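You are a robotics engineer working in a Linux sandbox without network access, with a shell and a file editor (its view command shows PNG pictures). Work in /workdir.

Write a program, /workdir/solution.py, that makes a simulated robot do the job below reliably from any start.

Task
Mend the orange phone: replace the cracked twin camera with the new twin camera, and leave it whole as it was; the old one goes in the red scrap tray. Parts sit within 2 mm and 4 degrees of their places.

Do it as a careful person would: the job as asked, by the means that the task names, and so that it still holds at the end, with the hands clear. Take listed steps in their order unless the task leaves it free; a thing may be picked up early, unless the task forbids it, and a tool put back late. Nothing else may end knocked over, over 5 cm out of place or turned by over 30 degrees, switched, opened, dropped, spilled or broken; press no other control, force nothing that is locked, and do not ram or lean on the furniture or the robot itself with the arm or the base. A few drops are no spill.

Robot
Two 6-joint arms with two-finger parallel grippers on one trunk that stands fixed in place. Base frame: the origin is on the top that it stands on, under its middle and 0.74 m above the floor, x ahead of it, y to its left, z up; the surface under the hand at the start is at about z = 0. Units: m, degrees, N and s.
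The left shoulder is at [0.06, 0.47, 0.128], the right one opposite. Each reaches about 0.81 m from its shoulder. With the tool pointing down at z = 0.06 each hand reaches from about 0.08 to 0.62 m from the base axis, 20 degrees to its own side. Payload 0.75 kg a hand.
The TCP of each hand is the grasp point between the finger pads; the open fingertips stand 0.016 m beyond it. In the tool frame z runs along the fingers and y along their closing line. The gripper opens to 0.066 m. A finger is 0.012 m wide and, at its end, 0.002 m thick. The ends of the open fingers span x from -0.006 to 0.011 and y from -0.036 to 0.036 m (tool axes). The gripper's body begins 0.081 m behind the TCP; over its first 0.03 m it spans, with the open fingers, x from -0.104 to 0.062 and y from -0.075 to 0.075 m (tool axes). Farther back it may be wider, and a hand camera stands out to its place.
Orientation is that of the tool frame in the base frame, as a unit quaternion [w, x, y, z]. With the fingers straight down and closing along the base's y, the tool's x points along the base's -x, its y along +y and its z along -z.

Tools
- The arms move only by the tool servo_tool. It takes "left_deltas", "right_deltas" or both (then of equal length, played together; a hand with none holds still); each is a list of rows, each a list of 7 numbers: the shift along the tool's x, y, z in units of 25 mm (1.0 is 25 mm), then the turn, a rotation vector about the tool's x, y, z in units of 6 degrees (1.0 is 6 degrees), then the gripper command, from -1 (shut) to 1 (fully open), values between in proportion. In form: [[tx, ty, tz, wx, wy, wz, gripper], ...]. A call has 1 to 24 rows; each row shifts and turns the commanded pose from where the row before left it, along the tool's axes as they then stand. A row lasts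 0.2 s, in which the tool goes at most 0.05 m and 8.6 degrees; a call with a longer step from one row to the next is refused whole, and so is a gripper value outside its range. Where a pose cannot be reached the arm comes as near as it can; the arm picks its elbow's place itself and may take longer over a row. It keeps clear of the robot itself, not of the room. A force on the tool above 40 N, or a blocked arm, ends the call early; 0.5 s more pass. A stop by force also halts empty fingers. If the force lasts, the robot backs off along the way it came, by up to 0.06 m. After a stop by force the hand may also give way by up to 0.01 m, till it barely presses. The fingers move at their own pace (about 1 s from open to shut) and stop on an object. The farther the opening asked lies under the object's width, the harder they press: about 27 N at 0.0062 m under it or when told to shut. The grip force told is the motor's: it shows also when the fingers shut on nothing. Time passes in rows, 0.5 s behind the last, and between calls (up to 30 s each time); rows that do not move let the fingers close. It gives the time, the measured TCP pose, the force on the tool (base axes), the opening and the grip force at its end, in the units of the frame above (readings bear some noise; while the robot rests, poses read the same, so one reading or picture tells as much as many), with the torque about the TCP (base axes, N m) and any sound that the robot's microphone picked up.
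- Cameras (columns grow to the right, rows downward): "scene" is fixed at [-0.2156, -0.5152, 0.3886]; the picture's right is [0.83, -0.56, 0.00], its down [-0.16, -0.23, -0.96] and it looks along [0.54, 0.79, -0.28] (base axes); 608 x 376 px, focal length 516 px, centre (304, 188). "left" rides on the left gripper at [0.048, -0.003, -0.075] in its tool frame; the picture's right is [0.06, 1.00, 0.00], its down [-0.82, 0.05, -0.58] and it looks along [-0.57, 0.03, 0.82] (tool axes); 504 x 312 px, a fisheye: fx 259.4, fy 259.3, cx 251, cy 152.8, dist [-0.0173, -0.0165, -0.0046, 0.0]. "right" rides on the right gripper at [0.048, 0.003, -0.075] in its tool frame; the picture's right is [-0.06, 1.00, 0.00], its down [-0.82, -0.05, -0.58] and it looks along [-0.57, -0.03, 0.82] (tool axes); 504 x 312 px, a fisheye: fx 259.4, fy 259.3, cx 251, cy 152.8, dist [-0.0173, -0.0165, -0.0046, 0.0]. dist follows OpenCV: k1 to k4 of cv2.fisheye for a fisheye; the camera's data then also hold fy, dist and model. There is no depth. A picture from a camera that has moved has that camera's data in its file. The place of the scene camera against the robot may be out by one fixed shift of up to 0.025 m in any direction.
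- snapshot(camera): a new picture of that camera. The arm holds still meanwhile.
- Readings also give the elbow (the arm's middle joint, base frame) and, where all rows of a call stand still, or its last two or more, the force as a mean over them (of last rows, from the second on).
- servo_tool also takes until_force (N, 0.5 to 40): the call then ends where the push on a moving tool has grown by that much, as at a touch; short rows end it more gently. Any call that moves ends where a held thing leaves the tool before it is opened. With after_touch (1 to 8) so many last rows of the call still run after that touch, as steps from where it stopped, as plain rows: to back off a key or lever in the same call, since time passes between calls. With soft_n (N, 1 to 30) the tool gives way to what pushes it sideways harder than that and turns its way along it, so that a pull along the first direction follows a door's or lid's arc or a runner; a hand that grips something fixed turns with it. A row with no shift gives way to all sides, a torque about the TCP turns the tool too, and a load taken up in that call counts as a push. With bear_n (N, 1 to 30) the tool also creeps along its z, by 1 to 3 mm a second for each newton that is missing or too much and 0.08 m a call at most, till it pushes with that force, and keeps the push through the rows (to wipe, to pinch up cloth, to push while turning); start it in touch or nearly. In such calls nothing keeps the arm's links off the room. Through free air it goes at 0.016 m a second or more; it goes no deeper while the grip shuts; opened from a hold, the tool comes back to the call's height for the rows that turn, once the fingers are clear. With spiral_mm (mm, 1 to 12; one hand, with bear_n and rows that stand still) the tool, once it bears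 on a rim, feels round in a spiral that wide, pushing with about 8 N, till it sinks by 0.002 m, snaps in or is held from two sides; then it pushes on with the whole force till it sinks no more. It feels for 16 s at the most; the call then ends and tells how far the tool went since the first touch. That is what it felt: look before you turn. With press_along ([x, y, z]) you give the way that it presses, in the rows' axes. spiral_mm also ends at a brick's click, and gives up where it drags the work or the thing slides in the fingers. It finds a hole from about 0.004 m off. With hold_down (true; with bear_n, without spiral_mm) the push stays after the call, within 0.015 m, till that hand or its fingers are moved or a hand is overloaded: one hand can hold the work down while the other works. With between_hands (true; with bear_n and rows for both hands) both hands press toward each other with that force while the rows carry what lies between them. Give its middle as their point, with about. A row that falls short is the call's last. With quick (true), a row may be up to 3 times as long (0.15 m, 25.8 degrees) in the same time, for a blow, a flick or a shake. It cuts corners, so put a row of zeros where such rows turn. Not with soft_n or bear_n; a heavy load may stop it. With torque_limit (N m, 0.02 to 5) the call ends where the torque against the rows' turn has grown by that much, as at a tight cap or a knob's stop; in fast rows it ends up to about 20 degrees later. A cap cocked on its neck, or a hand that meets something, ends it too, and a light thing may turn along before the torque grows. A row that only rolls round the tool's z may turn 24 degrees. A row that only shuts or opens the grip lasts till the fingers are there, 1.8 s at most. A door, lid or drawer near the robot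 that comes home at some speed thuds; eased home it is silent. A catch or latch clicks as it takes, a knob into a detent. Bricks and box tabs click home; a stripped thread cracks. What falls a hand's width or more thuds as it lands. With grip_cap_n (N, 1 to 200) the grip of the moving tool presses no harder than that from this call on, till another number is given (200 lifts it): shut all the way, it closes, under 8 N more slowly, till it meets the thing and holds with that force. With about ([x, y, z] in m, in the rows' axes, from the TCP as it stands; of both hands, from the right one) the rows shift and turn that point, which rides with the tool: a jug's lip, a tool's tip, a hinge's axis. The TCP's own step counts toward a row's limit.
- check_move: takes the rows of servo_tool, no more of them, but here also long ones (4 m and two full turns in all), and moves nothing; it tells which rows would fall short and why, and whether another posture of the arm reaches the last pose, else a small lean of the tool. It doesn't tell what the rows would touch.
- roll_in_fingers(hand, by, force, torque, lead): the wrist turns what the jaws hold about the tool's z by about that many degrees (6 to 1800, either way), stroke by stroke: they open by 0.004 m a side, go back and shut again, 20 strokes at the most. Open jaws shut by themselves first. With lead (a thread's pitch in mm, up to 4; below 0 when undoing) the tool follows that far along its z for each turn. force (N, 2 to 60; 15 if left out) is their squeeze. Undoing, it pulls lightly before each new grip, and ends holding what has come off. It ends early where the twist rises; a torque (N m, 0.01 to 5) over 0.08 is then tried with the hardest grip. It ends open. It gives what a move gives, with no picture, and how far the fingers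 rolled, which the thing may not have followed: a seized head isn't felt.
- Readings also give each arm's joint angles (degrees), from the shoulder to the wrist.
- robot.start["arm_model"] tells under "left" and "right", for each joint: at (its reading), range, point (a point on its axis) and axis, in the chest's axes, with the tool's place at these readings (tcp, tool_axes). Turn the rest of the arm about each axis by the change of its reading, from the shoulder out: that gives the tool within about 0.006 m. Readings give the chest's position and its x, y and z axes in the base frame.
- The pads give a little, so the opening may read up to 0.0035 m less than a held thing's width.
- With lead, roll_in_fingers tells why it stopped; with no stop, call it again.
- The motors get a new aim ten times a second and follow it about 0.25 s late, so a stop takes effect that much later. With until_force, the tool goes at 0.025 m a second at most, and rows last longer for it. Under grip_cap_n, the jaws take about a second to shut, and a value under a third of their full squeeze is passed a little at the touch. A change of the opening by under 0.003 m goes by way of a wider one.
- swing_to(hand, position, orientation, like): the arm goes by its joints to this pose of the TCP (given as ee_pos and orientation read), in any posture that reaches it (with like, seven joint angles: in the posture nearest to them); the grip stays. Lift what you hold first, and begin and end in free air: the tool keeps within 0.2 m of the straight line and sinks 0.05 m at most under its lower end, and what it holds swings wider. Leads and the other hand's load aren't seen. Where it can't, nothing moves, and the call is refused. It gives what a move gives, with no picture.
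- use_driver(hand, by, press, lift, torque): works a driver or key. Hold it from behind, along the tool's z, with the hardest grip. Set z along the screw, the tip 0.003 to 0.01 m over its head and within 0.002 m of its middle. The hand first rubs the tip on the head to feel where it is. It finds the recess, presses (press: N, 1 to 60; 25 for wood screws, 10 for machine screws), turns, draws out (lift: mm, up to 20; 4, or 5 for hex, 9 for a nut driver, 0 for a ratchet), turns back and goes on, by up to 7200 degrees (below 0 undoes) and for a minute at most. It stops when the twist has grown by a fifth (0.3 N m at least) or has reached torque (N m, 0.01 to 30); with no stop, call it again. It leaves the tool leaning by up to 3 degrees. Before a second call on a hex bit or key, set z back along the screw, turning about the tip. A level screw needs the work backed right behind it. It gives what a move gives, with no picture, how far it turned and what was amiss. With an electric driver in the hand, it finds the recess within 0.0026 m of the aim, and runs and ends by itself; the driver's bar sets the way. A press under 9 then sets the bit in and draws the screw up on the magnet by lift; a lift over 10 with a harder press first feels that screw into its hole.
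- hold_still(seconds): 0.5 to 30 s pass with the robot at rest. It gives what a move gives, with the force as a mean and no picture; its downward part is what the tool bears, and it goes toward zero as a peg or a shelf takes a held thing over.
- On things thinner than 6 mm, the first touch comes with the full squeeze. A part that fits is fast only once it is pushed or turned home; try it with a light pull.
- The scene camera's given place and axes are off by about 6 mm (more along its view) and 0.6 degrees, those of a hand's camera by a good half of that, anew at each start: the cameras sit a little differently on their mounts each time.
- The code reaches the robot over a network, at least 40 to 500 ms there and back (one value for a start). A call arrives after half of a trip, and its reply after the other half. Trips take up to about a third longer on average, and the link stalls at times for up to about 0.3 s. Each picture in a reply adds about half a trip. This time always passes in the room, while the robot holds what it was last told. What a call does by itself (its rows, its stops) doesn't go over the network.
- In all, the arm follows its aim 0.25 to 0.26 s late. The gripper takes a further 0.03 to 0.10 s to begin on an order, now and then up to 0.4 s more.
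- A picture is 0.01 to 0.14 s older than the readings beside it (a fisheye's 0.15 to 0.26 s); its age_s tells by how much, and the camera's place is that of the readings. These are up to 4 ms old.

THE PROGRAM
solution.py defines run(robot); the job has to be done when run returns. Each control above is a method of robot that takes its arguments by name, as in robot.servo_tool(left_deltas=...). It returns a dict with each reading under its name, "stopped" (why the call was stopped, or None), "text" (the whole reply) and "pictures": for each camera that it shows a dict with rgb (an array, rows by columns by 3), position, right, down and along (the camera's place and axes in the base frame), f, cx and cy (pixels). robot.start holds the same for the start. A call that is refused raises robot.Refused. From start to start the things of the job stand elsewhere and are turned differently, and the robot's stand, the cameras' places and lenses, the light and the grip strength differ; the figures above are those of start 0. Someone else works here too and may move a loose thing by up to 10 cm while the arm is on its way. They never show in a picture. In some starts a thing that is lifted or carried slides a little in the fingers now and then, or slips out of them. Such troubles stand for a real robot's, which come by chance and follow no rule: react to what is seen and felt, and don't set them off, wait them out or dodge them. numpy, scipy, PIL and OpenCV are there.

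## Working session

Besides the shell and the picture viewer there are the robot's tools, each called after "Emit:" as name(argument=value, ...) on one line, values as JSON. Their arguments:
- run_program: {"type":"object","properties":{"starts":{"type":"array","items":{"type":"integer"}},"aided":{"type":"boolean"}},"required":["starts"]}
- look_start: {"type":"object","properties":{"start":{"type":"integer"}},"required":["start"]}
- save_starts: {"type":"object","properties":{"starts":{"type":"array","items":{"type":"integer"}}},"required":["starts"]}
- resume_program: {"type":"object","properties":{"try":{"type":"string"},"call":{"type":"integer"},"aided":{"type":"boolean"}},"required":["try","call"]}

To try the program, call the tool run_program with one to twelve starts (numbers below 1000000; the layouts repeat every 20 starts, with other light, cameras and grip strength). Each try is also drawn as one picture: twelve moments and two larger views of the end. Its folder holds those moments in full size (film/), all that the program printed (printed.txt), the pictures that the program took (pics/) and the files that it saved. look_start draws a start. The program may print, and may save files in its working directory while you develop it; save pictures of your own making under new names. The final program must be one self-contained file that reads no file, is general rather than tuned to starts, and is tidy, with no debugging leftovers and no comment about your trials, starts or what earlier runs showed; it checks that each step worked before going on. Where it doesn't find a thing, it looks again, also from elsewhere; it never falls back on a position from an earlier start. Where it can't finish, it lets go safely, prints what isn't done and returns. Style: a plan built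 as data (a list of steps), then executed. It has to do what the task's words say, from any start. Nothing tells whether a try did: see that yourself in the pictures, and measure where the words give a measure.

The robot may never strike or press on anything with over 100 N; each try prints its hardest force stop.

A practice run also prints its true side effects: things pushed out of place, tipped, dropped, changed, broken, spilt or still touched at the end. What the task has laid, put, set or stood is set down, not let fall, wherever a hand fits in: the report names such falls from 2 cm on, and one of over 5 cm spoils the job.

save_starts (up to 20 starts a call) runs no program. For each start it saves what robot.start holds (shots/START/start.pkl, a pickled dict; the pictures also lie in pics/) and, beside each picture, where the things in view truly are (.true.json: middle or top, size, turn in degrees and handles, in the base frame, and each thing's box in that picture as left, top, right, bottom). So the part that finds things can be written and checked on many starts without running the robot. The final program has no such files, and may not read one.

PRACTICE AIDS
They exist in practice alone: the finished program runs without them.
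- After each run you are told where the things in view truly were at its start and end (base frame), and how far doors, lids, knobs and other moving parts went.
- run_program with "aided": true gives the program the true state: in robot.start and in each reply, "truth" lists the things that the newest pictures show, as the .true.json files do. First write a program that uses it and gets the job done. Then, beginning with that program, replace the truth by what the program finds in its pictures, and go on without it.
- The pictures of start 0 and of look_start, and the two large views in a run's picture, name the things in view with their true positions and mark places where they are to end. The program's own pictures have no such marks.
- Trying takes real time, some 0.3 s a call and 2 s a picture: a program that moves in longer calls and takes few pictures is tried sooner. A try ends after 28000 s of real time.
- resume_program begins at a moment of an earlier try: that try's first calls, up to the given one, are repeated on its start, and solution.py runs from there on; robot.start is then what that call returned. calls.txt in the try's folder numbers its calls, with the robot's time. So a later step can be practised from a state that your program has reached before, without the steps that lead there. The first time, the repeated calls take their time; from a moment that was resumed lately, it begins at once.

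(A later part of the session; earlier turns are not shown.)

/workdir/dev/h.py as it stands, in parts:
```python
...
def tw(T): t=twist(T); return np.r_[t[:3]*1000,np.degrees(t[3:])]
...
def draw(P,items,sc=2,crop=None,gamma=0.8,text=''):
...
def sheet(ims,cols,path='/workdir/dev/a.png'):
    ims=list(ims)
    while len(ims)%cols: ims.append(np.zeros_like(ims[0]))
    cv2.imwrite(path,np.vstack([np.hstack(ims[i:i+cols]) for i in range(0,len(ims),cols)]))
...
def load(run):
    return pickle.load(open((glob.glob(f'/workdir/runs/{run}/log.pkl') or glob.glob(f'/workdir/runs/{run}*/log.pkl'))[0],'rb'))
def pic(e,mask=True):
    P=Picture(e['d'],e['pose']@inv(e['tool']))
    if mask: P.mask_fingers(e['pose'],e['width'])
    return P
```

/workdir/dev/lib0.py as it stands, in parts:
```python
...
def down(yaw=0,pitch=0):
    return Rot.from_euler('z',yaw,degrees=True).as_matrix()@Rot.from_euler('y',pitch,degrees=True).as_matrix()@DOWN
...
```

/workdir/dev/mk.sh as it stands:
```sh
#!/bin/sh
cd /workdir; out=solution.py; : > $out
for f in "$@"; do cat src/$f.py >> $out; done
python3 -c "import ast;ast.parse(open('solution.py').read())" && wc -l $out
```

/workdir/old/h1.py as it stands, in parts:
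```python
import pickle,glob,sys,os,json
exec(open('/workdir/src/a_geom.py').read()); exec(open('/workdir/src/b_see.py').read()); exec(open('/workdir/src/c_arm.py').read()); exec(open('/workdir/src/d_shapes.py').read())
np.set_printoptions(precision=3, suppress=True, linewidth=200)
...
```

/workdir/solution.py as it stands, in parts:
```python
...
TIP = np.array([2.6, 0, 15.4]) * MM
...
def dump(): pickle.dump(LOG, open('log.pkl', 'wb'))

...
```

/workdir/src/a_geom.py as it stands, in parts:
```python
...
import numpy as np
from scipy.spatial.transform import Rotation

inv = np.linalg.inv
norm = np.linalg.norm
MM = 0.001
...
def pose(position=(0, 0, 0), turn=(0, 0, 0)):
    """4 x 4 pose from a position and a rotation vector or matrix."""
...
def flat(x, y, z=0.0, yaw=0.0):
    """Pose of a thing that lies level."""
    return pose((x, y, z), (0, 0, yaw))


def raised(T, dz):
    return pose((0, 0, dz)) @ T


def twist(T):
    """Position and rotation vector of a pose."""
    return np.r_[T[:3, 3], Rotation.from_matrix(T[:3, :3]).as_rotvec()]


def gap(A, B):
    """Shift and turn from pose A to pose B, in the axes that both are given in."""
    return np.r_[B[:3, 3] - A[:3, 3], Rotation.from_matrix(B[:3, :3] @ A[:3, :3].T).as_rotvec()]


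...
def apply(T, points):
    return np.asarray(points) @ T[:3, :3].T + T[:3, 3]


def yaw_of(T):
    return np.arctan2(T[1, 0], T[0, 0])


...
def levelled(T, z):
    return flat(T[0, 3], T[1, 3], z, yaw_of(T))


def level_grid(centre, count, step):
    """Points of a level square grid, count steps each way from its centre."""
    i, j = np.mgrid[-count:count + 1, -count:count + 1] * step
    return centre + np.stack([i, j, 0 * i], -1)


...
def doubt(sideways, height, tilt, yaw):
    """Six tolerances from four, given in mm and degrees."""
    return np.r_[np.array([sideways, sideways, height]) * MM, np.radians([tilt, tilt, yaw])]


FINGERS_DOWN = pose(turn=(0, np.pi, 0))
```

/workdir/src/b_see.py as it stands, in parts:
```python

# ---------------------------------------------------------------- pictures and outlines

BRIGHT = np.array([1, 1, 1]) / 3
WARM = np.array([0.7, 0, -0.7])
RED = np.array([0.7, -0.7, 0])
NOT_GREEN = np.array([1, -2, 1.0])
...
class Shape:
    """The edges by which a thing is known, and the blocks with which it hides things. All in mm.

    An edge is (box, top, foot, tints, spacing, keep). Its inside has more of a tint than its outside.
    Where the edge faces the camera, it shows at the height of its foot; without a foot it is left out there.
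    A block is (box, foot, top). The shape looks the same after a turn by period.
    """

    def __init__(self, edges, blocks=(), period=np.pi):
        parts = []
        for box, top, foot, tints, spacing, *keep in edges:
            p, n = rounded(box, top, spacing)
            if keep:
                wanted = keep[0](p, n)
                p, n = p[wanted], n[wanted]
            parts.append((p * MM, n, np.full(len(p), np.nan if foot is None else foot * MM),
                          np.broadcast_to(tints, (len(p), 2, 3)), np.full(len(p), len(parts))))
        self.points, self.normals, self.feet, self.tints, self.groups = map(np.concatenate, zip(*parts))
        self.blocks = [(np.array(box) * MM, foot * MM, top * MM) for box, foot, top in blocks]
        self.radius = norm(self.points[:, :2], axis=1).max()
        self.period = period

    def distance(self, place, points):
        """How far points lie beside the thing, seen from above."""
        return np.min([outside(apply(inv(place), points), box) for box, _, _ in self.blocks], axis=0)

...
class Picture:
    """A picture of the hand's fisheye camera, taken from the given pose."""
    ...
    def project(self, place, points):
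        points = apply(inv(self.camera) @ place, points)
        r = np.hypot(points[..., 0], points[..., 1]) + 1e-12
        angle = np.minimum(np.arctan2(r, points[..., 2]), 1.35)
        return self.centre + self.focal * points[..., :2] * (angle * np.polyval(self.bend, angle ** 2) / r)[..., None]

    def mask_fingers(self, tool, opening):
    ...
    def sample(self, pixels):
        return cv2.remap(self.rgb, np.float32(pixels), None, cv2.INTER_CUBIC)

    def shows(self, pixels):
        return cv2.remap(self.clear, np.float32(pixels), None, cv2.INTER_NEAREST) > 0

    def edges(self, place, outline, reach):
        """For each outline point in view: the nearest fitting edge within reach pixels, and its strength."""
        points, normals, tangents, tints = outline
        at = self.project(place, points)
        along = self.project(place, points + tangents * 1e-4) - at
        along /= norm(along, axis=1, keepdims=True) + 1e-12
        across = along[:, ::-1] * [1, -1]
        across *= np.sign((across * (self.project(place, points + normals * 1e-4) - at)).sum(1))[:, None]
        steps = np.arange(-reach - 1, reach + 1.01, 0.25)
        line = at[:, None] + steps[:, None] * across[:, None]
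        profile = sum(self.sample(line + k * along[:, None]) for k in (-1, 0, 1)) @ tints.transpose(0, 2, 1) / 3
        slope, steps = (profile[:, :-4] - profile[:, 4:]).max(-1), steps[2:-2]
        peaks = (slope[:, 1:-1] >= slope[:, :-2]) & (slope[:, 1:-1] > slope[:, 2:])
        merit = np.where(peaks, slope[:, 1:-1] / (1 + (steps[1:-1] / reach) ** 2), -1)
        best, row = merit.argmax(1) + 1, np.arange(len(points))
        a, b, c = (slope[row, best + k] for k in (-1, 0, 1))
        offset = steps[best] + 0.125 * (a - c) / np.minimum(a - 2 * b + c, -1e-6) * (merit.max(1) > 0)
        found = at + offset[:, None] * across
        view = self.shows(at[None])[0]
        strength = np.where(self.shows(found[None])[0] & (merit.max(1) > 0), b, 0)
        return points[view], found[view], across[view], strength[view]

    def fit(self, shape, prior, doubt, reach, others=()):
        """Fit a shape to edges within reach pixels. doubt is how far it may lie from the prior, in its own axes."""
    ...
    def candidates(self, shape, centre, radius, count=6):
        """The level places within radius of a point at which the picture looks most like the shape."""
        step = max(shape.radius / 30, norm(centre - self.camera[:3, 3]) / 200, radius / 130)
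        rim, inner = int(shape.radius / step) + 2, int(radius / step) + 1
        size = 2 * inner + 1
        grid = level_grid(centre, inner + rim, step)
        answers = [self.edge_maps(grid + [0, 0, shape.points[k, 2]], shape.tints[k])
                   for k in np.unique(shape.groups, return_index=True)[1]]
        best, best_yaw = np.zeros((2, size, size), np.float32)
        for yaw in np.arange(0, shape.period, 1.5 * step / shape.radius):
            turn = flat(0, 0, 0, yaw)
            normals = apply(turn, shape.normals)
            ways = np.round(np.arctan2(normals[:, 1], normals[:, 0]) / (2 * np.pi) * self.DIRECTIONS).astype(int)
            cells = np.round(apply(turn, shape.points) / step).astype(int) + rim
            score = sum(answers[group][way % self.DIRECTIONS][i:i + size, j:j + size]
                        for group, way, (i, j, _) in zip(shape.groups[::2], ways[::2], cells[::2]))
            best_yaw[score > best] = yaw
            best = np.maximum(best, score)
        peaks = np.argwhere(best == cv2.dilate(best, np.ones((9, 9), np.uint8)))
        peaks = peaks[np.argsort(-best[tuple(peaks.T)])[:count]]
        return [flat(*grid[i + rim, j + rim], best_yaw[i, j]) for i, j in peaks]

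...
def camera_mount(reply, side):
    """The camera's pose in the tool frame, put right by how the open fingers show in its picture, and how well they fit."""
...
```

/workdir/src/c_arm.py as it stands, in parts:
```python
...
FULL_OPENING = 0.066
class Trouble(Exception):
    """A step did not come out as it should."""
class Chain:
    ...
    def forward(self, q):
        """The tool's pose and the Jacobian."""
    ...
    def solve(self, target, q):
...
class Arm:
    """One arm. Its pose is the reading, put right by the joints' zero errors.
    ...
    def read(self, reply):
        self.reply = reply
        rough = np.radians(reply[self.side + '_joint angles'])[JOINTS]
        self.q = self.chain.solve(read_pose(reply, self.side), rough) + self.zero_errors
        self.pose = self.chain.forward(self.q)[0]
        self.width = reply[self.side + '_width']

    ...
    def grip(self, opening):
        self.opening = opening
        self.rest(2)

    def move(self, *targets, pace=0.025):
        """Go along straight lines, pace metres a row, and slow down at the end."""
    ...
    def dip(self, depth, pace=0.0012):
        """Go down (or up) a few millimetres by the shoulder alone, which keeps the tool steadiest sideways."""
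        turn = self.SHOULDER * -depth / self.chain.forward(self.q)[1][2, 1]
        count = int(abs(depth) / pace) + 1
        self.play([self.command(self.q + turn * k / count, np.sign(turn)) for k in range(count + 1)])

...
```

```bash
cd /workdir; python3 - <<'E'
s=open('src/b_see.py').read()
s=s.replace('''    A block is (box, foot, top). The shape looks the same after a turn by period.
    """

    def __init__(self, edges, blocks=(), period=np.pi):
        parts = []
        for box, top, foot, tints, spacing, *keep in edges:''','''    A block is (box, foot, top). The edges look the same after a turn by period; details serve only for fitting.
    """

    def __init__(self, edges, blocks, hue=None, period=np.pi, details=()):
        parts = []
        for box, top, foot, tints, spacing, *keep in [*edges, *details]:''')
s=s.replace('''        self.radius = norm(self.points[:, :2], axis=1).max()
        self.period = period
''','''        self.rough = np.flatnonzero(self.groups < len(edges))[::2]
        self.border = self.points[self.groups == 0]
        self.radius = norm(self.border[:, :2], axis=1).max()
        self.top = max(top for _, _, top in self.blocks)
        self.hue, self.period = hue, period
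''')
s=s.replace('''    def edges(self, place, outline, reach):''','''    def hues(self, pixels):
        """Logarithms of red and of blue over green."""
        logs = np.log(np.maximum(self.sample(pixels), 5))
        return logs[..., ::2] - logs[..., 1:2]

    def has_hue(self, shape, place):
        if shape.hue is None:
            return True
        pixels = self.project(place, np.array([shape.border * [k, k, 1] for k in (0.45, 0.6, 0.75)]))
        seen = self.shows(pixels)
        return seen.any() and norm(np.median(self.hues(pixels)[seen], axis=0) - shape.hue) < 0.24

    def edges(self, place, outline, reach):''')
s=s.replace('''                   for k in np.unique(shape.groups, return_index=True)[1]]''','''                   for k in np.searchsorted(shape.groups, np.unique(shape.groups[shape.rough]))]''')
s=s.replace('''            normals = apply(turn, shape.normals)
''','''            normals = apply(turn, shape.normals[shape.rough])
''')
s=s.replace("cells = np.round(apply(turn, shape.points) / step)","cells = np.round(apply(turn, shape.points[shape.rough]) / step)")
s=s.replace("zip(shape.groups[::2], ways[::2], cells[::2])","zip(shape.groups[shape.rough], ways, cells)")
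open('src/b_see.py','w').write(s)
E
cat > src/d_shapes.py <<'E'


# ---------------------------------------------------------------- the things, in mm, x along the phone

SIDES = (1, -1)
CORNERS = [(a, b) for a in SIDES for b in SIDES]
GREY, PINK, DEEP_RED, ORANGE, MAT_GREEN = (0.03, 0.04), (0.31, 0.1), (0.78, -0.07), (0.69, -0.71), (-0.25, -0.07)


def disc(x, y, r):
    return x, y, r, r, r


BASE_PLATE = (0, 0, 95.05, 65.05, 8.7)
JAWS = [(0, b * 51.2, 44.4, 8.2, 1) for b in SIDES]
PHONE = Shape(
    edges=[(BASE_PLATE, 12.1, None, NOT_GREEN, 3.5)]
    + [(disc(a * 82.9, b * 53.95, 4), 13.7, 13.7, BRIGHT, 2.5) for a, b in CORNERS]
    + [(jaw, 20.8, None, -WARM, 3) for jaw in JAWS],
    details=[((-24.4, 0, 32.6, 31, 0), 22, 22, BRIGHT, 3, lambda p: np.abs(p[:, 1] + 20) > 6),    # battery label
             ((-20.2, -20, 42.3, 4.4, 0), 22.3, 22.3, WARM, 3, lambda p: p[:, 0] < 20),           # ribbon
             ((47, 0, 10.1, 17.15, 0), 20.3, 20.3, WARM, 2)]                                      # camera pocket
    + [(disc(47 + a * 20, b * 27, 1.8), 20.7, 20.7, WARM, 1.4) for a, b in CORNERS],
    blocks=[(BASE_PLATE, 0, 12), ((0, 0, 81, 40, 11), 12, 20.5), ((0, 78, 10, 17, 1), 5, 25)]
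    + [(jaw, 12, 20.8) for jaw in JAWS])

LID, KNOB = (0, 0, 78, 37, 9.2), disc(-3.9, 0, 16.8)
COVER = Shape(
    edges=[(LID, 1.5, 1.5, WARM, 3), ((47.1, 0, 13.3, 20.4, 3.6), 5.6, 1.5, -WARM, 2.5), (KNOB, 17.3, None, -WARM, 2.5)],
    blocks=[(LID, 0, 1.5), ((47.1, 0, 12.5, 19.6, 3.6), 1.5, 5.6), (KNOB, 1.5, 17.3)], hue=ORANGE, period=2 * np.pi)

SHEET = (0, 0, 24, 31, 4.3)
BRACKET = Shape(
    edges=[(SHEET, 1, 1, BRIGHT, 2)] + [(disc(0, b * 7, 5.07), 5.5, 6, -BRIGHT, 1.5) for b in SIDES],
    blocks=[(SHEET, 0, 1), ((0, 0, 11, 18, 2), 1, 5.4)], hue=GREY)

BODY = (0, 0, 7.95, 15, 1.9)
CAMERA = Shape([(BODY, 6, 6, (-BRIGHT, WARM), 1)], [(BODY, 0, 6)], GREY)
SUNK_CAMERA = Shape([(BODY, 6, 2.5, (BRIGHT, WARM), 1)], [(BODY, 0, 6)], GREY)

SLAB, RIM = (0, 0, 35, 40, 3), (0, 0, 42.5, 55, 8)
REST = Shape([(SLAB, 7, 0, NOT_GREEN, 2.5)], [(SLAB, 0, 7)], PINK)
TRAY = Shape([(RIM, 22, None, RED, 3)], [(RIM, 0, 4)], DEEP_RED)
E
sed -i 's/wanted = keep\[0\](p, n)/wanted = keep[0](p)/' src/b_see.py
cat > dev/s4.py <<'E'
from h import *
L=load('009'); SEAT=flat(.047,0,.018); ims=[]
for i,e in enumerate(L['pics']):
    if i<89: continue
    P=pic(e); ph=P.camera@e['place']
    if e['tag'] in('free','near','over'):
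        f=P.fit(SUNK_CAMERA,ph@SEAT,doubt(1.5,.5,1,2),4); print(i,e['tag'],'%.2f %d'%(f.share,f.count),tw(inv(ph@SEAT)@f.place),P.has_hue(SUNK_CAMERA,f.place))
        if len(ims)<4: ims.append(draw(P,[(SUNK_CAMERA,f.place)],3.4,(180,60,325,190),text=str(i)))
for i,e in enumerate(L['pics']):
    if i<89 or i>113: continue
    P=pic(e); ph=P.camera@e['place']
    if e['tag']=='held': hold=inv(e['pose'])@ph@SEAT
    if e['tag'] in('held','up','hover','down'):
        f=P.fit(CAMERA,e['pose']@hold,doubt(1,.5,1,.5),4); print(i,e['tag'],'%.2f %d'%(f.share,f.count),tw(inv(e['pose']@hold)@f.place),P.has_hue(CAMERA,f.place))
        if len(ims)<8: ims.append(draw(P,[(CAMERA,f.place)],3.4,(180,60,325,190),text=str(i)))
L=load('007')
for i in (36,37,38,39,40,41,42):
    e=L['pics'][i]; 
    if 'place' not in e: print(e.keys()); break
    P=pic(e); ph=P.fit(PHONE,P.camera@e['place'],doubt(5,5,3,3),10).place
    f=P.fit(SUNK_CAMERA,ph@SEAT,doubt(1.5,.5,1,2),4); print(i,e['tag'],'%.2f %d'%(f.share,f.count),tw(inv(ph@SEAT)@f.place),P.has_hue(SUNK_CAMERA,f.place))
    if len(ims)<12: ims.append(draw(P,[(SUNK_CAMERA,f.place)],3.4,(180,60,325,190),text=str(i)))
sheet(ims,4)
E
python3 dev/s4.py
```

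```text
89 over 0.80 70 [-0.75  0.04  0.35 -0.04 -0.09  0.24] True
90 near 0.68 60 [-0.88  0.16  0.31 -0.14 -0.04  0.08] True
95 free 0.69 61 [-0.82  0.25  0.2   0.07 -0.06  0.22] True
96 near 0.70 62 [-0.91  0.27  0.33  0.13 -0.07  0.47] True
101 free 0.69 61 [-0.49 -0.08  0.32 -0.06 -0.1   0.02] True
102 near 0.73 64 [-0.55  0.    0.29 -0.05 -0.03 -0.17] True
107 free 0.72 63 [-0.8   0.31  0.35 -0.04 -0.11 -0.06] True
108 near 0.72 63 [-0.88  0.28  0.31  0.11 -0.07 -0.13] True
113 free 0.74 65 [-0.78 -0.26  0.2   0.19 -0.04  0.16] True
114 near 0.69 61 [-0.77 -0.31  0.05 -0.03 -0.06 -0.01] True
119 free 0.74 65 [-0.83 -0.07  0.45 -0.09 -0.09  0.13] True
120 near 0.67 59 [-0.89 -0.06  0.33  0.21  0.    0.12] True
125 free 0.70 62 [-0.62 -0.03  0.13 -0.13 -0.07  0.52] True
126 near 0.75 66 [-0.78 -0.08  0.31 -0.03  0.07  0.58] True
131 free 0.73 64 [-0.39 -0.27  0.07 -0.08 -0.07  0.04] True
132 near 0.73 64 [-0.49 -0.33  0.19  0.07 -0.06  0.13] True
137 free 0.68 60 [-0.72  0.35  0.26  0.04 -0.13  0.13] True
138 near 0.72 63 [-0.81  0.32  0.36  0.1   0.01  0.15] True
143 free 0.70 62 [-0.8   0.23  0.25  0.02 -0.07 -0.13] True
144 near 0.73 64 [-0.91  0.26  0.15  0.06 -0.07 -0.11] True
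91 held 0.47 27 [ 0.25 -0.09 -0.01 -0.02  0.1   0.  ] True
92 up 0.69 40 [ 0.32  0.09 -0.05  0.49  0.23 -0.26] True
93 hover 0.76 44 [ 0.31 -0.15  0.    0.17  0.09 -0.13] True
94 down 0.53 31 [ 0.3  -0.11 -0.01  0.17  0.09 -0.1 ] True
97 held 0.55 32 [ 0.53  0.12  0.04 -0.16  0.17  0.09] True
98 up 0.64 37 [ 0.46 -0.02  0.   -0.06  0.23  0.06] True
99 hover 0.71 41 [ 0.45  0.1  -0.16 -0.04  0.8   0.06] True
100 down 0.55 32 [ 0.52  0.08  0.06 -0.23  0.1   0.13] True
103 held 0.50 29 [ 0.58  0.51  0.04 -0.11  0.16  0.04] True
104 up 0.66 38 [ 0.54  0.39  0.03 -0.    0.13 -0.02] True
105 hover 0.69 40 [ 0.53  0.3  -0.    0.01  0.29 -0.02] True
106 down 0.50 29 [ 0.55  0.29  0.04 -0.07  0.16  0.03] True
109 held 0.53 31 [ 0.06  0.34 -0.04 -0.14  0.07  0.07] True
110 up 0.64 37 [ 0.09  0.35 -0.03  0.03 -0.03  0.01] True
111 hover 0.57 33 [ 0.07  0.34 -0.07 -0.12  0.15  0.07] True
112 down 0.57 33 [ 0.1   0.39 -0.04  0.01  0.12 -0.02] True
36 pocket 0.67 59 [-0.39  0.18 -0.1  -0.02 -0.05 -0.17] True
37 pocket 0.50 44 [-0.33  0.14 -0.04 -0.01 -0.   -0.07] True
38 pocket 0.48 42 [-0.42  0.11 -0.01 -0.03 -0.03  0.24] True
39 pocket 0.47 41 [0.14 0.35 0.01 0.04 0.   0.05] True
40 pocket 0.49 43 [-0.5  -0.02  0.08  0.18 -0.    0.17] True
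41 pocket 0.43 38 [-0.56  0.54 -0.03 -0.02 -0.02 -0.07] True
42 pocket 0.88 77 [ 0.27 -0.43  0.45  0.78  0.1  -0.05] True
```

View /workdir/dev/a.png

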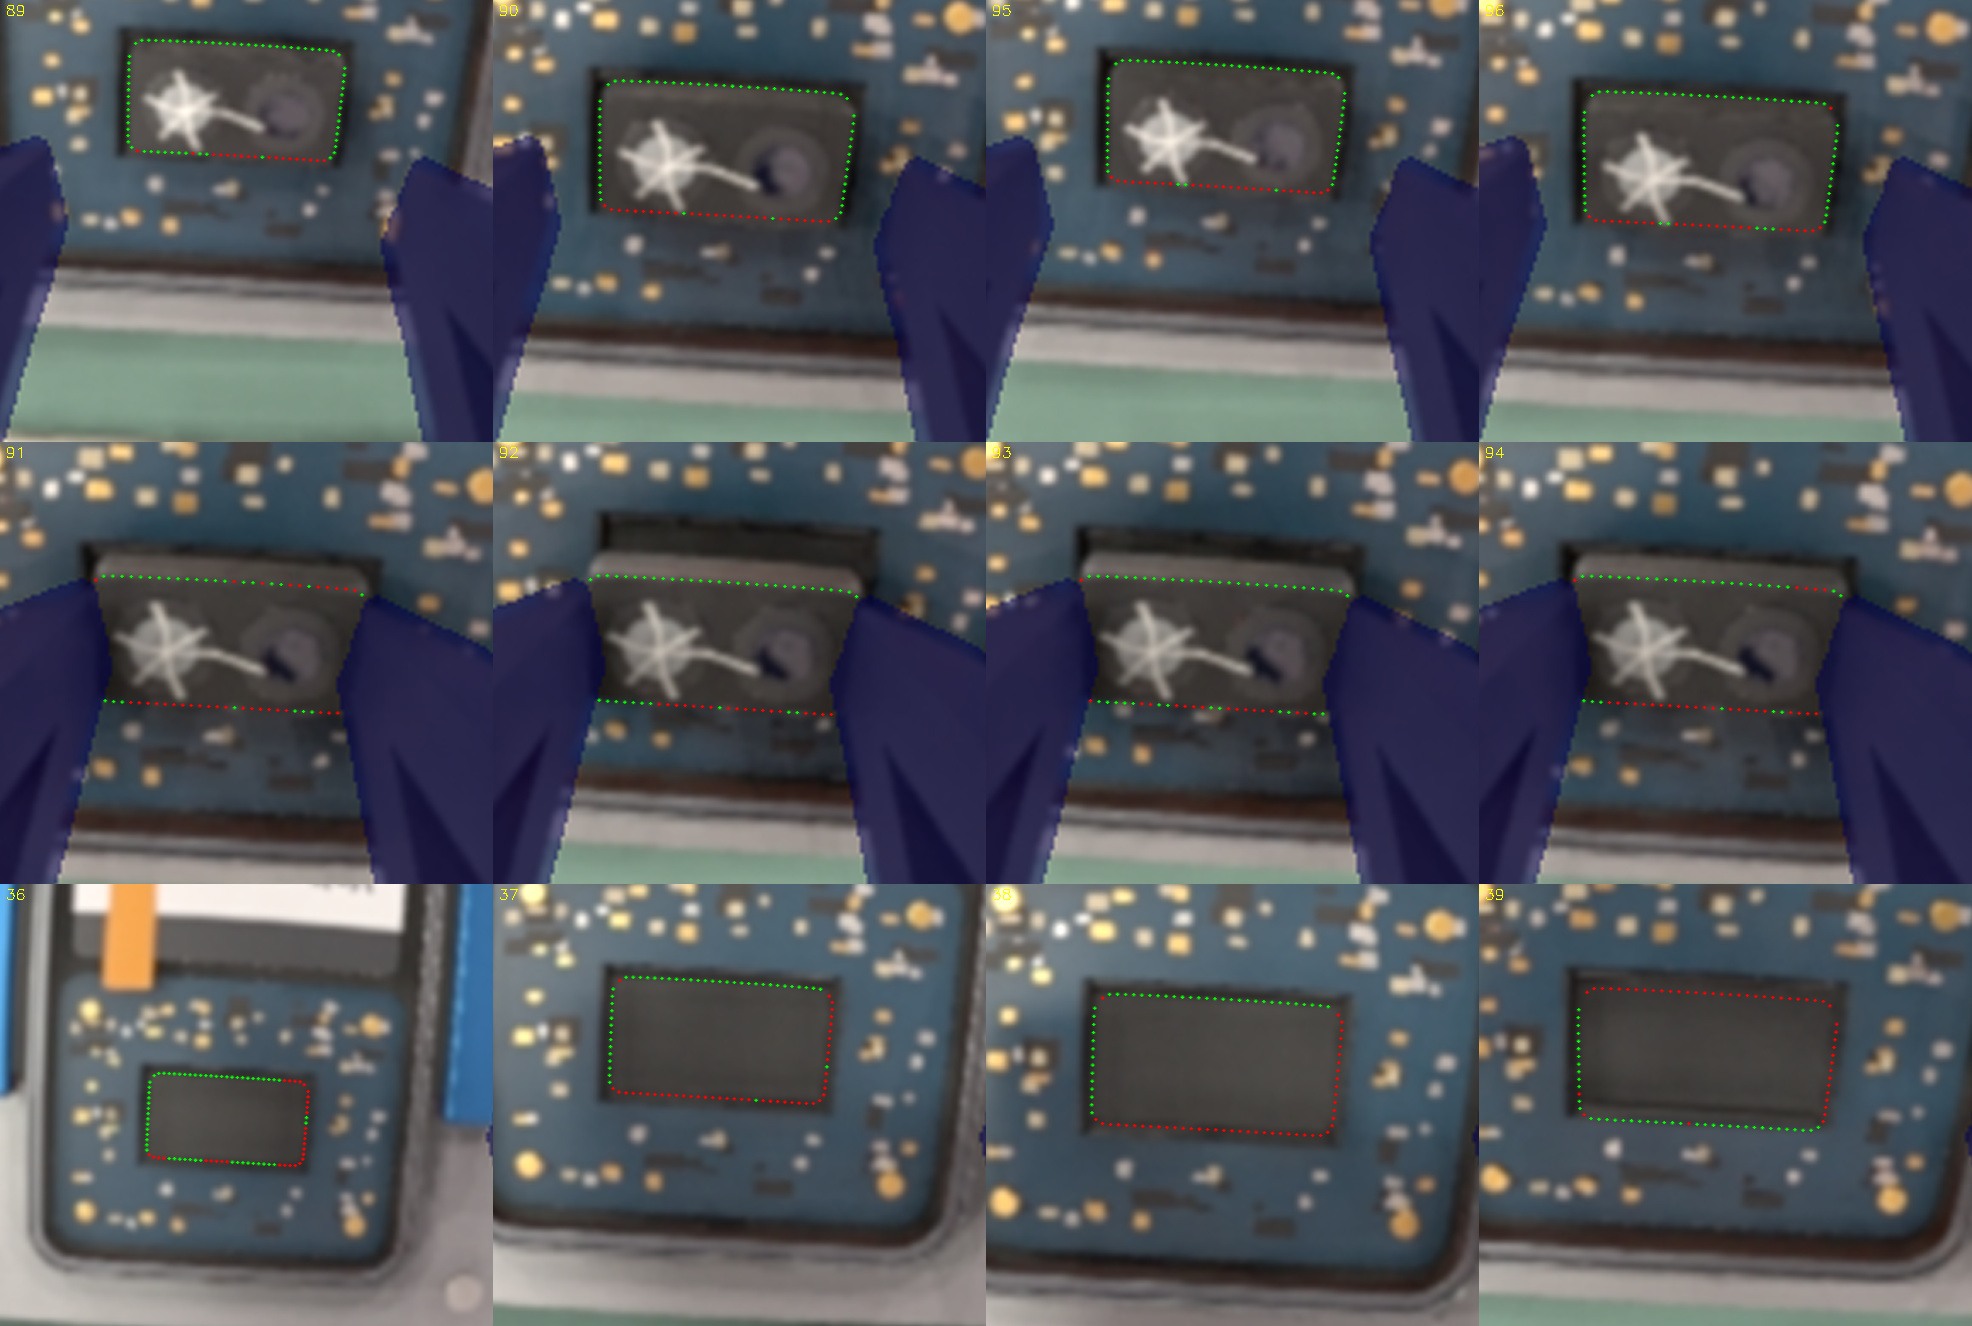

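```bash
cd /workdir; sed -i 's/SUNK_CAMERA = Shape(\[(BODY, 6, 2.5,/SUNK_CAMERA = Shape([(BODY, 6, 1.2,/' src/d_shapes.py
cat > src/e_job.py <<'E'

SHAPES = {'phone': PHONE, 'tray': TRAY, 'rest': REST, 'cover': COVER, 'bracket': BRACKET,
          'cracked camera': CAMERA, 'new camera': CAMERA}

# seat: the part's place in the phone; grip: where the fingertips take it; opening: of the fingers round it;
# width: what the shut fingers read; entry: how deep it goes into its seat; slack: allowed miss over the seat.
Part = namedtuple('Part', 'seat grip opening width entry slack')
POCKET = flat(0.047, 0, 0.018)
PARTS = {
    'cover': Part(flat(-0.0004, -0.0002, 0.0227), flat(-0.0039, 0, 0.0058), 0.05, 0.0312, 0.003, doubt(0.5, 1, 0.6, 0.25)),
    'bracket': Part(flat(0.0469, -0.0001, 0.0213), flat(0, 0, 0.0023), 0.046, 0.0338, 0.005, doubt(0.5, 1, 1.2, 0.7)),
    'cracked camera': Part(POCKET, flat(0, 0, 0.0036), 0.04, 0.0288, 0.0025, doubt(0.45, 1, 1.5, 0.8)),
    'new camera': Part(POCKET, flat(0, 0, 0.0032), 0.04, 0.0288, 0.0025, doubt(0.45, 1, 1.5, 0.8)),
}
ON_REST = flat(0, 0, 0.015)


# ---------------------------------------------------------------- what is where

def apart(shape, A, B):
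    """How far the border of a thing lies from one place to another: sideways and up, at the most."""
    shifts = apply(inv(A) @ B, shape.border) - shape.border
    return norm(shifts[:, :2], axis=1).max(), np.abs(shifts[:, 2]).max()


def facing(place, yaw, period):
    """Of the places at which a thing looks the same, the one turned most nearly by yaw."""
    return place @ flat(0, 0, 0, period * np.round((yaw - yaw_of(place)) / period))


class Bench:
    """The believed places of the things, and the parts of the mat that were seen bare."""

    CELL = 0.003
    GRID = level_grid(np.array([0.3, 0.2, 0]), 130, CELL)

    def __init__(self):
        self.places = {}
        self.homes = {name: ('phone', part.seat) for name, part in PARTS.items()}
        self.homes['new camera'] = 'rest', ON_REST
        self.bare = np.zeros(self.GRID.shape[:2], np.uint8)

    def home(self, name):
        carrier, offset = self.homes[name]
        return self.places[carrier] @ offset

    def at_home(self, name):
        return name in self.homes and norm(self.home(name)[:3, 3] - self.places[name][:3, 3]) < 0.008

    def put(self, name, place, held=None):
        """Note a thing's new place; what lies on it has gone along."""
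        old = self.places.get(name)
        if old is not None and name not in PARTS:
            for part in PARTS:
                if part != held and SHAPES[name].distance(old, self.places[part][:3, 3]) < 0:
                    self.places[part] = place @ inv(old) @ self.places[part]
        self.places[name] = place

    def fit(self, picture, name, prior, doubts, reach, shape=None):
        """Fit a thing; a fit that is too thin or of the wrong colour has no share."""
        shape = shape or SHAPES[name]
        others = [(SHAPES[part], self.places[part]) for part in PARTS if part in self.places and name == 'phone']
        fit = picture.fit(shape, prior, doubts, reach, others)
        return fit if fit.count >= 24 and picture.has_hue(shape, fit.place) else fit._replace(share=0)

    def search(self, picture, name, centre, radius):
        """The best fit of a thing anywhere within radius of a point, or None."""
        shape, loose = SHAPES[name], name in PARTS
        fits = []
        for z in (0.002, 0.012, 0.022) if loose else (0,):
            for place in picture.candidates(shape, np.r_[centre[:2], z], radius):
                fit = self.fit(picture, name, place, doubt(10, 6, 5, 5) if loose else doubt(10, 6, 2.5, 5), 10)
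                taken = any(norm(there[:2, 3] - fit.place[:2, 3]) < 0.012 for other, there in self.places.items()
                            if loose and other != name and SHAPES[other] is shape)
                if fit.share > 0.7 and fit.count > 0.5 * len(shape.rough) and not taken:
                    fits.append(fit)
        return max(fits, key=lambda fit: fit.count * fit.share ** 2, default=None)

    def sight(self, picture, name, radius=0.0, held=None):
        """Measure a thing where it is believed to be, else within radius of there. Tells whether it was seen."""
        if self.at_home(name):
            carrier, before = self.homes[name][0], self.places[name]
            if self.sight(picture, carrier, radius):
                if norm(self.places[name][:3, 3] - before[:3, 3]) > 0.015 or self.sight_at_home(picture, name):
                    return True
        believed = self.places[name]
        if name in PARTS:
            fit = self.fit(picture, name, believed, doubt(4, 3, 3, 4), 10)
        else:
            fit = self.fit(picture, name, levelled(believed, 0), doubt(5, 3, 1, 3), 10)
        if fit.share < 0.7:
            fit = self.search(picture, name, believed[:3, 3], radius) if radius else None
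        if fit:
            self.put(name, facing(fit.place, yaw_of(believed), SHAPES[name].period), held)
        return bool(fit)

    def sight_at_home(self, picture, name):
        if SHAPES[name] is not CAMERA:
            fit = self.fit(picture, name, self.home(name), doubt(2, 2, 2, 2), 8)
        elif self.homes[name][0] == 'rest':
            fit = self.fit(picture, name, self.home(name), doubt(3, 0.2, 0.3, 5), 8)
        else:
            fit = self.fit(picture, name, self.home(name), doubt(1.5, 0.2, 0.3, 2), 4, SUNK_CAMERA)
        seen = fit.share > (0.5 if SHAPES[name] is CAMERA else 0.7)
        if seen:
            self.places[name] = fit.place
        return seen

    def note_mat(self, picture):
        pixels, eye = picture.project(np.eye(4), self.GRID), picture.camera[:3, 3]
        seen = picture.shows(pixels) & (norm(self.GRID - eye, axis=-1) < 1.6 * eye[2])
        hues = picture.hues(pixels)
        mat = seen & (norm(hues - MAT_GREEN, axis=-1) < 0.18)
        if mat.any():
            self.bare[seen] = norm(hues[seen] - np.median(hues[mat], axis=0), axis=-1) < 0.13

    def room(self, name, yaw):
        """For each cell: how much bare mat there is round the part if it lies there."""
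        bare = cv2.morphologyEx(self.bare, cv2.MORPH_CLOSE, np.ones((5, 5), np.uint8))
        room = cv2.distanceTransform(np.pad(bare, 1), cv2.DIST_L2, 5)[1:-1, 1:-1] * self.CELL
        for other, place in self.places.items():
            if other != name:
                room = np.minimum(room, SHAPES[other].distance(place, self.GRID))
        patch = level_grid(np.zeros(3), int(SHAPES[name].radius / self.CELL) + 1, self.CELL)
        return cv2.erode(np.float32(room), np.uint8(SHAPES[name].distance(flat(0, 0, 0, yaw), patch) < 0))

    def free_spot(self, name, shoulder):
        """A roomy spot near the part, in easy reach and no nearer to the leaflet than the phone is."""
        phone = self.places['phone']
        room, reach = self.room(name, yaw_of(phone)), norm(self.GRID[..., :2] - shoulder[:2], axis=-1)
        good = (room > 0.008) & (reach > 0.26) & (reach < 0.55) & (self.GRID[..., 0] < phone[0, 3] + 0.01)
        good &= norm(self.GRID, axis=-1) > 0.17
        if not good.any():
            raise Trouble('no bare spot for the ' + name)
        cost = norm(self.GRID - self.places[name][:3, 3], axis=-1) - 6 * np.minimum(room, 0.025)
        return flat(*self.GRID[good][cost[good].argmin()], yaw_of(phone))


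# ---------------------------------------------------------------- the work

def hand_at(tips):
    """The tool's pose with the fingers along -z of a frame and their tips at its origin."""
    return tips @ FINGERS_DOWN @ pose(-TIP)


def lookout(x, y, z=0.2):
    """A pose from which the hand's camera looks down on a point."""
    return hand_at(pose((x, y, z), (0, np.radians(20), 0)))


LOOKOUTS = [lookout(*spot) for spot in ((0.37, 0.17), (0.26, 0.2), (0.15, 0.17), (0.28, 0.03), (0.33, 0.33), (0.2, 0.08))]
OUT_OF_THE_WAY = hand_at(flat(0.25, -0.35, 0.24))
TRAVEL_HEIGHT = 0.052
CARRY_HEIGHT = 0.037


class Mender:
    """Moves the parts with the left hand, measuring each move with that hand's camera."""

    def __init__(self, robot):
        self.robot = robot
        self.arm = Arm(robot, 'left')
        self.bench = Bench()
        self.places = self.bench.places
        self.mount = camera_mount(robot.start, 'left')[0]
        self.held = self.hold = None

    # ---- looking

    def look(self):
        reply = self.robot.snapshot(camera='left')
        picture = Picture(reply['pictures']['left'], self.arm.pose @ self.mount)
        picture.mask_fingers(self.arm.pose, self.arm.width)
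        if self.held:
            self.check_hold(picture)
        return picture

    def check_hold(self, picture):
        """Make sure that the part is still in the fingers, and measure how it sits there."""
        name, place = self.held, self.arm.pose @ self.hold
        self.places[name] = place
        if self.arm.width < PARTS[name].width - 0.003:
            raise Trouble('the %s has left the fingers' % name)
        if SHAPES[name] is CAMERA:
            fit = self.bench.fit(picture, name, place, np.array([2, 0.1, 0.1, 3, 3, 3]) * MM, 6)
        else:
            fit = self.bench.fit(picture, name, place, doubt(3, 3, 4, 3), 10)
        if fit.share > (0.45 if SHAPES[name] is CAMERA else 0.7):
            self.places[name], self.hold = fit.place, inv(self.arm.pose) @ fit.place

    def measure(self, name):
        if not self.bench.sight(self.look(), name, held=self.held):
            raise Trouble('the %s is not where it was' % name)
        return self.places[name]

    def approach(self, name, view):
        """Bring the hand to the pose view(place) over a thing, following the thing if it has been moved."""
        for _ in range(5):
            wanted = view(self.places[name])
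            self.travel(wanted)
            if not self.bench.sight(self.look(), name, 0.13, self.held):
                self.seek(name)
            elif norm(gap(wanted, view(self.places[name])) / doubt(8, 6, 6, 6)) < 1:
                return
        raise Trouble('the %s does not show where it was seen' % name)

    def seek(self, name):
        """Look for a thing from other places: from low down with a part in the hand, else from high up."""
        x, y = self.places[name][:2, 3]
        if self.held:
            views = [pose((dx, dy, 0)) @ self.arm.pose for dx, dy in ((-0.06, 0.06), (0, 0.08), (-0.08, 0))]
        else:
            views = [lookout(x, y, 0.12)] + LOOKOUTS
        for view in views:
            self.travel(view)
            if self.bench.sight(self.look(), name, 0.2, self.held):
                return
        raise Trouble('cannot find the ' + name)

    # ---- getting ready

    def survey(self):
        """Clear the other hand away, find the things, and learn the arm's zero errors from how the phone shows."""
        other = Arm(self.robot, 'right')
        other.move(OUT_OF_THE_WAY)
        self.arm.read(other.reply)
        views, phones = [], []
        for number, view in enumerate(LOOKOUTS):
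            if number < 3 or not phones:
                self.travel(view)
                views.append((self.look(), self.arm.q))
                fit = self.bench.search(views[-1][0], 'phone', view[:3, 3], 0.25)
                phones += [(fit, *views[-1])] if fit else []
        if not phones:
            raise Trouble('cannot find the phone')
        self.calibrate(phones, views)
        for name in ('tray', 'rest'):
            self.places[name] = self.discover(name, [picture for picture, _ in views])
        self.places.update({name: self.bench.home(name) for name in PARTS})

    def calibrate(self, phones, views):
        phone = facing(max(phones, key=lambda seen: seen[0].count)[0].place, 0, np.pi)
        for offset in ((-0.03, -0.05, 0.12), (0.01, 0.04, 0.07)):
            self.travel(lookout(*(phone[:3, 3] * [1, 1, 0] + offset)))
            views.append((self.look(), self.arm.q))
            fit = self.bench.search(views[-1][0], 'phone', phone[:3, 3], 0.13)
            phones += [(fit, *views[-1])] if fit else []
        sightings = [(q, inv(picture.camera) @ facing(fit.place, yaw_of(phone), np.pi),
                      np.linalg.cholesky(fit.spread + np.diag(doubt(1.2, 1, 0.3, 0.3) ** 2))) for fit, picture, q in phones]

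        def misses(x):
            errors, into = np.r_[0, x[3:]], inv(flat(x[0], x[1], 0, x[2]))
            return np.concatenate([x[3:] / np.radians([0.6, 0.8, 3, 1.5, 4])] + [
                np.linalg.solve(root, twist(into @ self.arm.chain.forward(q + errors)[0] @ self.mount @ seen))
                for q, seen, root in sightings])

        x = least_squares(misses, np.r_[phone[:2, 3], yaw_of(phone), np.zeros(5)], loss='soft_l1', f_scale=2).x
        self.arm.zero_errors = np.r_[0, x[3:]]
        self.arm.read(self.arm.reply)
        for picture, q in views:
            picture.camera = self.arm.chain.forward(q + self.arm.zero_errors)[0] @ self.mount
            self.bench.note_mat(picture)
        ways = [flat(x[0], x[1], 0, x[2] + turn) for turn in (0, np.pi)]
        self.places['phone'] = max(ways, key=lambda way: sum(
            picture.fit(COVER, way @ PARTS['cover'].seat, doubt(3, 2, 1, 1), 6).count for picture, _ in views))

    def discover(self, name, pictures):
        """Find a thing in these pictures, or else in new ones."""
        for view in [None] + LOOKOUTS[::-1]:
            if view is not None:
                self.travel(view)
                pictures = [self.look()]
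            fits = [self.bench.search(picture, name, picture.camera[:3, 3], 0.3) for picture in pictures]
            if any(fits):
                best = max(filter(None, fits), key=lambda fit: fit.count * fit.share ** 2)
                return facing(best.place, yaw_of(self.places['phone']), np.pi)
        raise Trouble('cannot find the ' + name)

    # ---- moving

    def clear(self, tool):
        """The same pose, or one above it from which the hand and its part can travel."""
        if self.held:
            lowest = apply(tool @ self.hold, SHAPES[self.held].border * [1, 1, 0])[:, 2].min()
            return raised(tool, max(0, CARRY_HEIGHT - lowest))
        return raised(tool, max(0, TRAVEL_HEIGHT - apply(tool, TIP)[2]))

    def travel(self, target):
        """Go up, across and down."""
        if norm(self.arm.pose[:2, 3] - target[:2, 3]) > 0.012:
            if self.clear(self.arm.pose)[2, 3] > self.arm.pose[2, 3] + 0.003:
                self.arm.move(self.clear(self.arm.pose), pace=0.008)
            self.arm.move(self.clear(target), pace=0.018 if self.held else 0.028)
            if self.clear(target)[2, 3] < target[2, 3] + 0.001:
                return
        self.arm.move(target, pace=0.008)

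    def grasp(self, name, place):
        """The tool's pose for gripping a part that lies at this place."""
        backwards = abs(yaw_of(self.places['phone'])) > np.pi / 2
        return hand_at(place @ PARTS[name].grip @ flat(0, 0, 0, np.pi * backwards))

    def pick(self, name):
        part, arm = PARTS[name], self.arm
        above = SHAPES[name].top - part.grip[2, 3] + 0.005
        arm.opening = part.opening
        self.approach(name, lambda place: self.clear(raised(self.grasp(name, place), above + 0.012)))
        near = raised(self.grasp(name, self.places[name]), above)
        arm.move(near, pace=0.006)
        arm.settle(near, doubt(1.2, 1.5, 2, 1.5))
        arm.move(self.grasp(name, self.measure(name)), pace=0.004)
        slack = doubt(0.6, 0.35 if SHAPES[name] is CAMERA else 0.6, 1.5, 1)
        for _ in range(3):
            arm.settle(self.grasp(name, self.places[name]), slack)
            if np.abs(gap(arm.pose, self.grasp(name, self.measure(name))) / slack).max() < 1.5:
                break
        arm.grip(0)
        if abs(arm.width - part.width) > 0.002:
            raise Trouble('the fingers read %.1f mm on the %s' % (arm.width / MM, name))
        self.held, self.hold = name, inv(arm.pose) @ self.places[name]
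        if SHAPES[name] is CAMERA:
            level = inv(self.grasp(name, np.eye(4)))
            x, _, z, _, pitch, _ = twist(inv(level) @ self.hold)
            self.hold = level @ pose((x, 0, z), (0, pitch, 0))
        arm.dip(-part.entry - 0.003)
        self.look()

    def let_go(self):
        """Open the fingers and draw them off the part."""
        name = self.held
        self.places[name], self.held = self.arm.pose @ self.hold, None
        self.arm.grip(PARTS[name].opening)
        self.arm.move(raised(self.arm.pose, SHAPES[name].top + 0.008), pace=0.005)

    def set_down(self, place):
        """Lower the part to this place till it touches, and leave it there."""
        tool = raised(place @ inv(self.hold), 0.005)
        self.travel(tool)
        if self.arm.pose[2, 3] > tool[2, 3] + 0.005:
            raise Trouble('something is in the way of the ' + self.held)
        depth = self.arm.pose[2, 3] - tool[2, 3] + 0.009
        for _ in range(4):
            before = self.arm.pose[2, 3]
            self.arm.dip(depth)
            if before - self.arm.pose[2, 3] < depth - 0.002:
                break
            depth = 0.004
        self.let_go()

    def choose_spot(self, name):
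        """A spot for the part that a new picture shows to be bare."""
        for _ in range(4):
            spot = self.bench.free_spot(name, self.arm.chain.pivots[0])
            self.travel(lookout(spot[0, 3], spot[1, 3], 0.11))
            self.bench.note_mat(self.look())
            again = self.bench.free_spot(name, self.arm.chain.pivots[0])
            if norm(again[:2, 3] - spot[:2, 3]) < 0.04:
                break
        return again

    # ---- the steps

    def lay_aside(self, name):
        spot = self.choose_spot(name)
        self.pick(name)
        self.set_down(spot)
        self.approach(name, lambda place: self.clear(self.grasp(name, place)))
        if PHONE.distance(self.places['phone'], self.places[name][:3, 3]) < 0:
            raise Trouble('the %s still lies on the phone' % name)

    def scrap(self, name):
        def in_tray(tray):
            way = self.arm.chain.pivots[0, :2] - tray[:2, 3]
            x, y = tray[:2, 3] + way / norm(way) * np.clip(norm(way) - 0.54, 0, 0.018)
            return flat(x, y, TRAY.top, yaw_of(facing(tray, yaw_of(self.places['phone']), np.pi)))

        self.pick(name)
        self.approach('tray', lambda tray: self.clear(in_tray(tray) @ inv(self.hold)))
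        self.set_down(in_tray(self.places['tray']))
        self.travel(self.clear(self.arm.pose))
        self.measure(name)
        if TRAY.distance(self.places['tray'], self.places[name][:3, 3]) > -0.005:
            raise Trouble('the %s is not in the tray' % name)

    def seat(self, name):
        part, arm = PARTS[name], self.arm
        self.pick(name)
        self.bench.homes[name] = 'phone', part.seat
        self.approach('phone', lambda phone: self.clear(raised(phone @ part.seat @ inv(self.hold), part.entry + 0.008)))

        def hover():
            return raised(self.bench.home(name), part.entry + 0.002)

        arm.move(raised(hover(), 0.002) @ inv(self.hold), pace=0.005)
        self.measure('phone')
        for _ in range(4):
            before, target = self.hold, hover()
            settled = arm.settle(target, part.slack, self.hold, target[2, 3] - 0.003)
            self.measure('phone')
            if settled and np.abs((gap(target, hover()) - gap(arm.pose @ before, arm.pose @ self.hold)) / part.slack).max() < 0.8:
                break
        arm.dip(self.places[name][2, 3] - self.bench.home(name)[2, 3] + 0.0035)
        self.measure('phone')
        if self.places[name][2, 3] - self.bench.home(name)[2, 3] > 0.0015:
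            raise Trouble('the %s does not go in' % name)
        self.let_go()
        self.measure(name)
        sideways, up = apart(SHAPES[name], self.bench.home(name), self.places[name])
        if sideways > 0.0013 or up > 0.0009:
            raise Trouble('the %s lies %.1f mm beside and %.1f mm above its seat' % (name, sideways / MM, up / MM))

    def withdraw(self):
        self.arm.opening = FULL_OPENING
        self.travel(LOOKOUTS[1])

    def recover(self):
        """After a trouble: leave the hand empty and clear of the things."""
        if self.held and self.arm.width < PARTS[self.held].width - 0.003:
            self.places[self.held], self.held = self.arm.pose @ self.hold, None
        if self.held:
            self.places[self.held] = self.arm.pose @ self.hold
            self.set_down(self.bench.free_spot(self.held, self.arm.chain.pivots[0]))
        self.arm.grip(max(self.arm.opening, min(self.arm.width + 0.01, FULL_OPENING)))
        self.arm.move(self.clear(self.arm.pose), pace=0.006)


PLAN = [
    ('find the things', Mender.survey, ()),
    ('take the cover off', Mender.lay_aside, ('cover',)),
    ('take the bracket off', Mender.lay_aside, ('bracket',)),
    ('put the cracked camera in the scrap tray', Mender.scrap, ('cracked camera',)),
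    ('put the new camera in', Mender.seat, ('new camera',)),
    ('put the bracket back', Mender.seat, ('bracket',)),
    ('put the cover back', Mender.seat, ('cover',)),
    ('clear the hand away', Mender.withdraw, ()),
]
ATTEMPTS = 5


def run(robot):
    mender = Mender(robot)
    for number, (title, action, arguments) in enumerate(PLAN):
        for attempt in range(ATTEMPTS):
            try:
                action(mender, *arguments)
                print('done:', title)
                break
            except Trouble as trouble:
                print('%s: %s' % (title, trouble))
                try:
                    mender.recover()
                except Trouble as trouble:
                    print(trouble)
        else:
            print('NOT DONE:', '; '.join(step[0] for step in PLAN[number:]))
            return
E
sed -i 's/^from scipy.spatial.transform import Rotation/from scipy.optimize import least_squares\nfrom scipy.spatial.transform import Rotation/' src/a_geom.py
cat > src/x_log.py <<'E'


import pickle, sys, traceback
np.set_printoptions(precision=2, suppress=True, linewidth=200)
LOG = {'pics': [], 'calls': [], 'fits': []}
TRACE = []
def tw(T): t = twist(T); return np.r_[t[:3] * 1000, np.degrees(t[3:])]
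def six(t): return np.r_[t[:3] * 1000, np.degrees(t[3:])]
def say(*a): TRACE.append(' '.join(map(str, a)))
_print = print
def print(*a):
    say('##', *a)
    if not str(a[0]).startswith('done'): _print('[%d]' % len(LOG['pics']), *a)
def stack():
    f, out = sys._getframe(2), []
    while f and f.f_code.co_name not in ('run', '_run'):
        if f.f_code.co_name not in ('<lambda>', '<listcomp>'): out.append(f.f_code.co_name)
        f = f.f_back
    return '.'.join(out[::-1])
_play = Arm.play
def play(self, commands, **options):
    before = self.q
    try:
        _play(self, commands, **options)
    finally:
        if self.side == 'left':
            extra = {k: v for k, v in self.reply.items() if k not in ('text', 'pictures', 'truth') and not k.startswith(('left', 'right', 'chest', 'time')) and v}
            text = self.reply['text']; text = text.split('time_s')[0] + text.split(']]')[-1].strip()
            if extra or text: say('  !!', stack(), extra, text[:300])
            LOG['calls'].append(dict(by=stack(), before=before, commands=np.array(commands), q=self.q, pose=self.pose, middle=self.middle.copy(), half=self.half.copy(), kick=self.kick.copy(),
                                     t=self.reply['time_s'], F=self.reply['left_wrist_force'], width=self.width, text=text, pic=len(LOG['pics'])))
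Arm.play = play
_settle = Arm.settle
def settle(self, *a, **k):
    n = len(LOG['calls']); ok = _settle(self, *a, **k); say('  settle', ok, len(LOG['calls']) - n); return ok
Arm.settle = settle
_fit = Bench.fit
def fit(self, picture, name, prior, doubts, reach, shape=None):
    f = _fit(self, picture, name, prior, doubts, reach, shape)
    if sys._getframe(1).f_code.co_name != 'search':
        rel = ''
        if name in PARTS and norm(f.place[:2, 3] - self.home(name)[:2, 3]) < .02: rel = 'home %s' % tw(inv(self.home(name)) @ f.place)
        say('    fit', name, '%.2f/%d' % (f.share, f.count), tw(inv(prior) @ f.place), rel)
        LOG['fits'].append(dict(pic=len(LOG['pics']) - 1, name=name, prior=prior, place=f.place, share=f.share, sunk=shape is not None, places=dict(self.places)))
    return f
Bench.fit = fit
_search = Bench.search
def search(self, picture, name, centre, radius):
    f = _search(self, picture, name, centre, radius)
    say('    search', name, f and ('%.2f/%d' % (f.share, f.count), tw(f.place)))
    if f: LOG['fits'].append(dict(pic=getattr(picture, 'index', -1), name=name, prior=f.place, place=f.place, share=f.share, sunk=False, places=dict(self.places)))
    return f
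Bench.search = search
class Spy:
    def __init__(self, robot): self.robot = robot; self.last = {}; self.mender = None
    def __getattr__(self, k): return getattr(self.robot, k)
    def snapshot(self, **k):
        r = self.robot.snapshot(**k); m = self.mender; tag = stack()
        truth = r.get('truth', [])
        say(len(LOG['pics']), tag, 't=%.0f' % r.get('time_s', -1), 'tips', apply(m.arm.pose, TIP) * 1000, 'w %.1f' % (m.arm.width * 1000), 'Fz', m.arm.reply['left_wrist_force'][2])
        for t in truth:
            now = (np.round(np.array(t.get('centre', t.get('top'))) * 1000).astype(int).tolist(), t['yaw'], t.get('tilt'))
            if t['name'] in self.last and self.last[t['name']] != now: say('    truth', t['name'], *now)
            self.last[t['name']] = now
        LOG['pics'].append(dict(d=r['pictures']['left'], tag=tag, tool=inv(m.mount), width=m.arm.width, truth=truth, pose=m.arm.pose, q=m.arm.q, held=m.held, hold=m.hold, places=dict(m.places), keys=list(r), reading={k: v for k, v in r.items() if k.startswith('left')}))
        return r
_init = Mender.__init__
def init(self, robot):
    _init(self, robot); robot.mender = self; LOG['mount'] = self.mount
Mender.__init__ = init
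_look = Mender.look
def look(self):
    p = _look(self); p.index = len(LOG['pics']) - 1; return p
Mender.look = look
_run = run
def run(robot):
    LOG['start'] = robot.start; spy = Spy(robot)
    try: _run(spy)
    except Exception: _print(traceback.format_exc())
    finally:
        m = spy.mender
        say('zero errors', np.degrees(m.arm.zero_errors)); LOG['bare'] = m.bench.bare; LOG['zero'] = m.arm.zero_errors
        _print('pics', len(LOG['pics']), 'calls', len(LOG['calls']), 'time', m.arm.reply['time_s'])
        pickle.dump(LOG, open('log.pkl', 'wb')); open('trace.txt', 'w').write('\n'.join(TRACE) + '\n')
E
sed -i "s/'    fit'/'    fit'/" src/x_log.py; dev/mk.sh a_geom b_see c_arm d_shapes e_job x_log
```

```text
1093 solution.py
```

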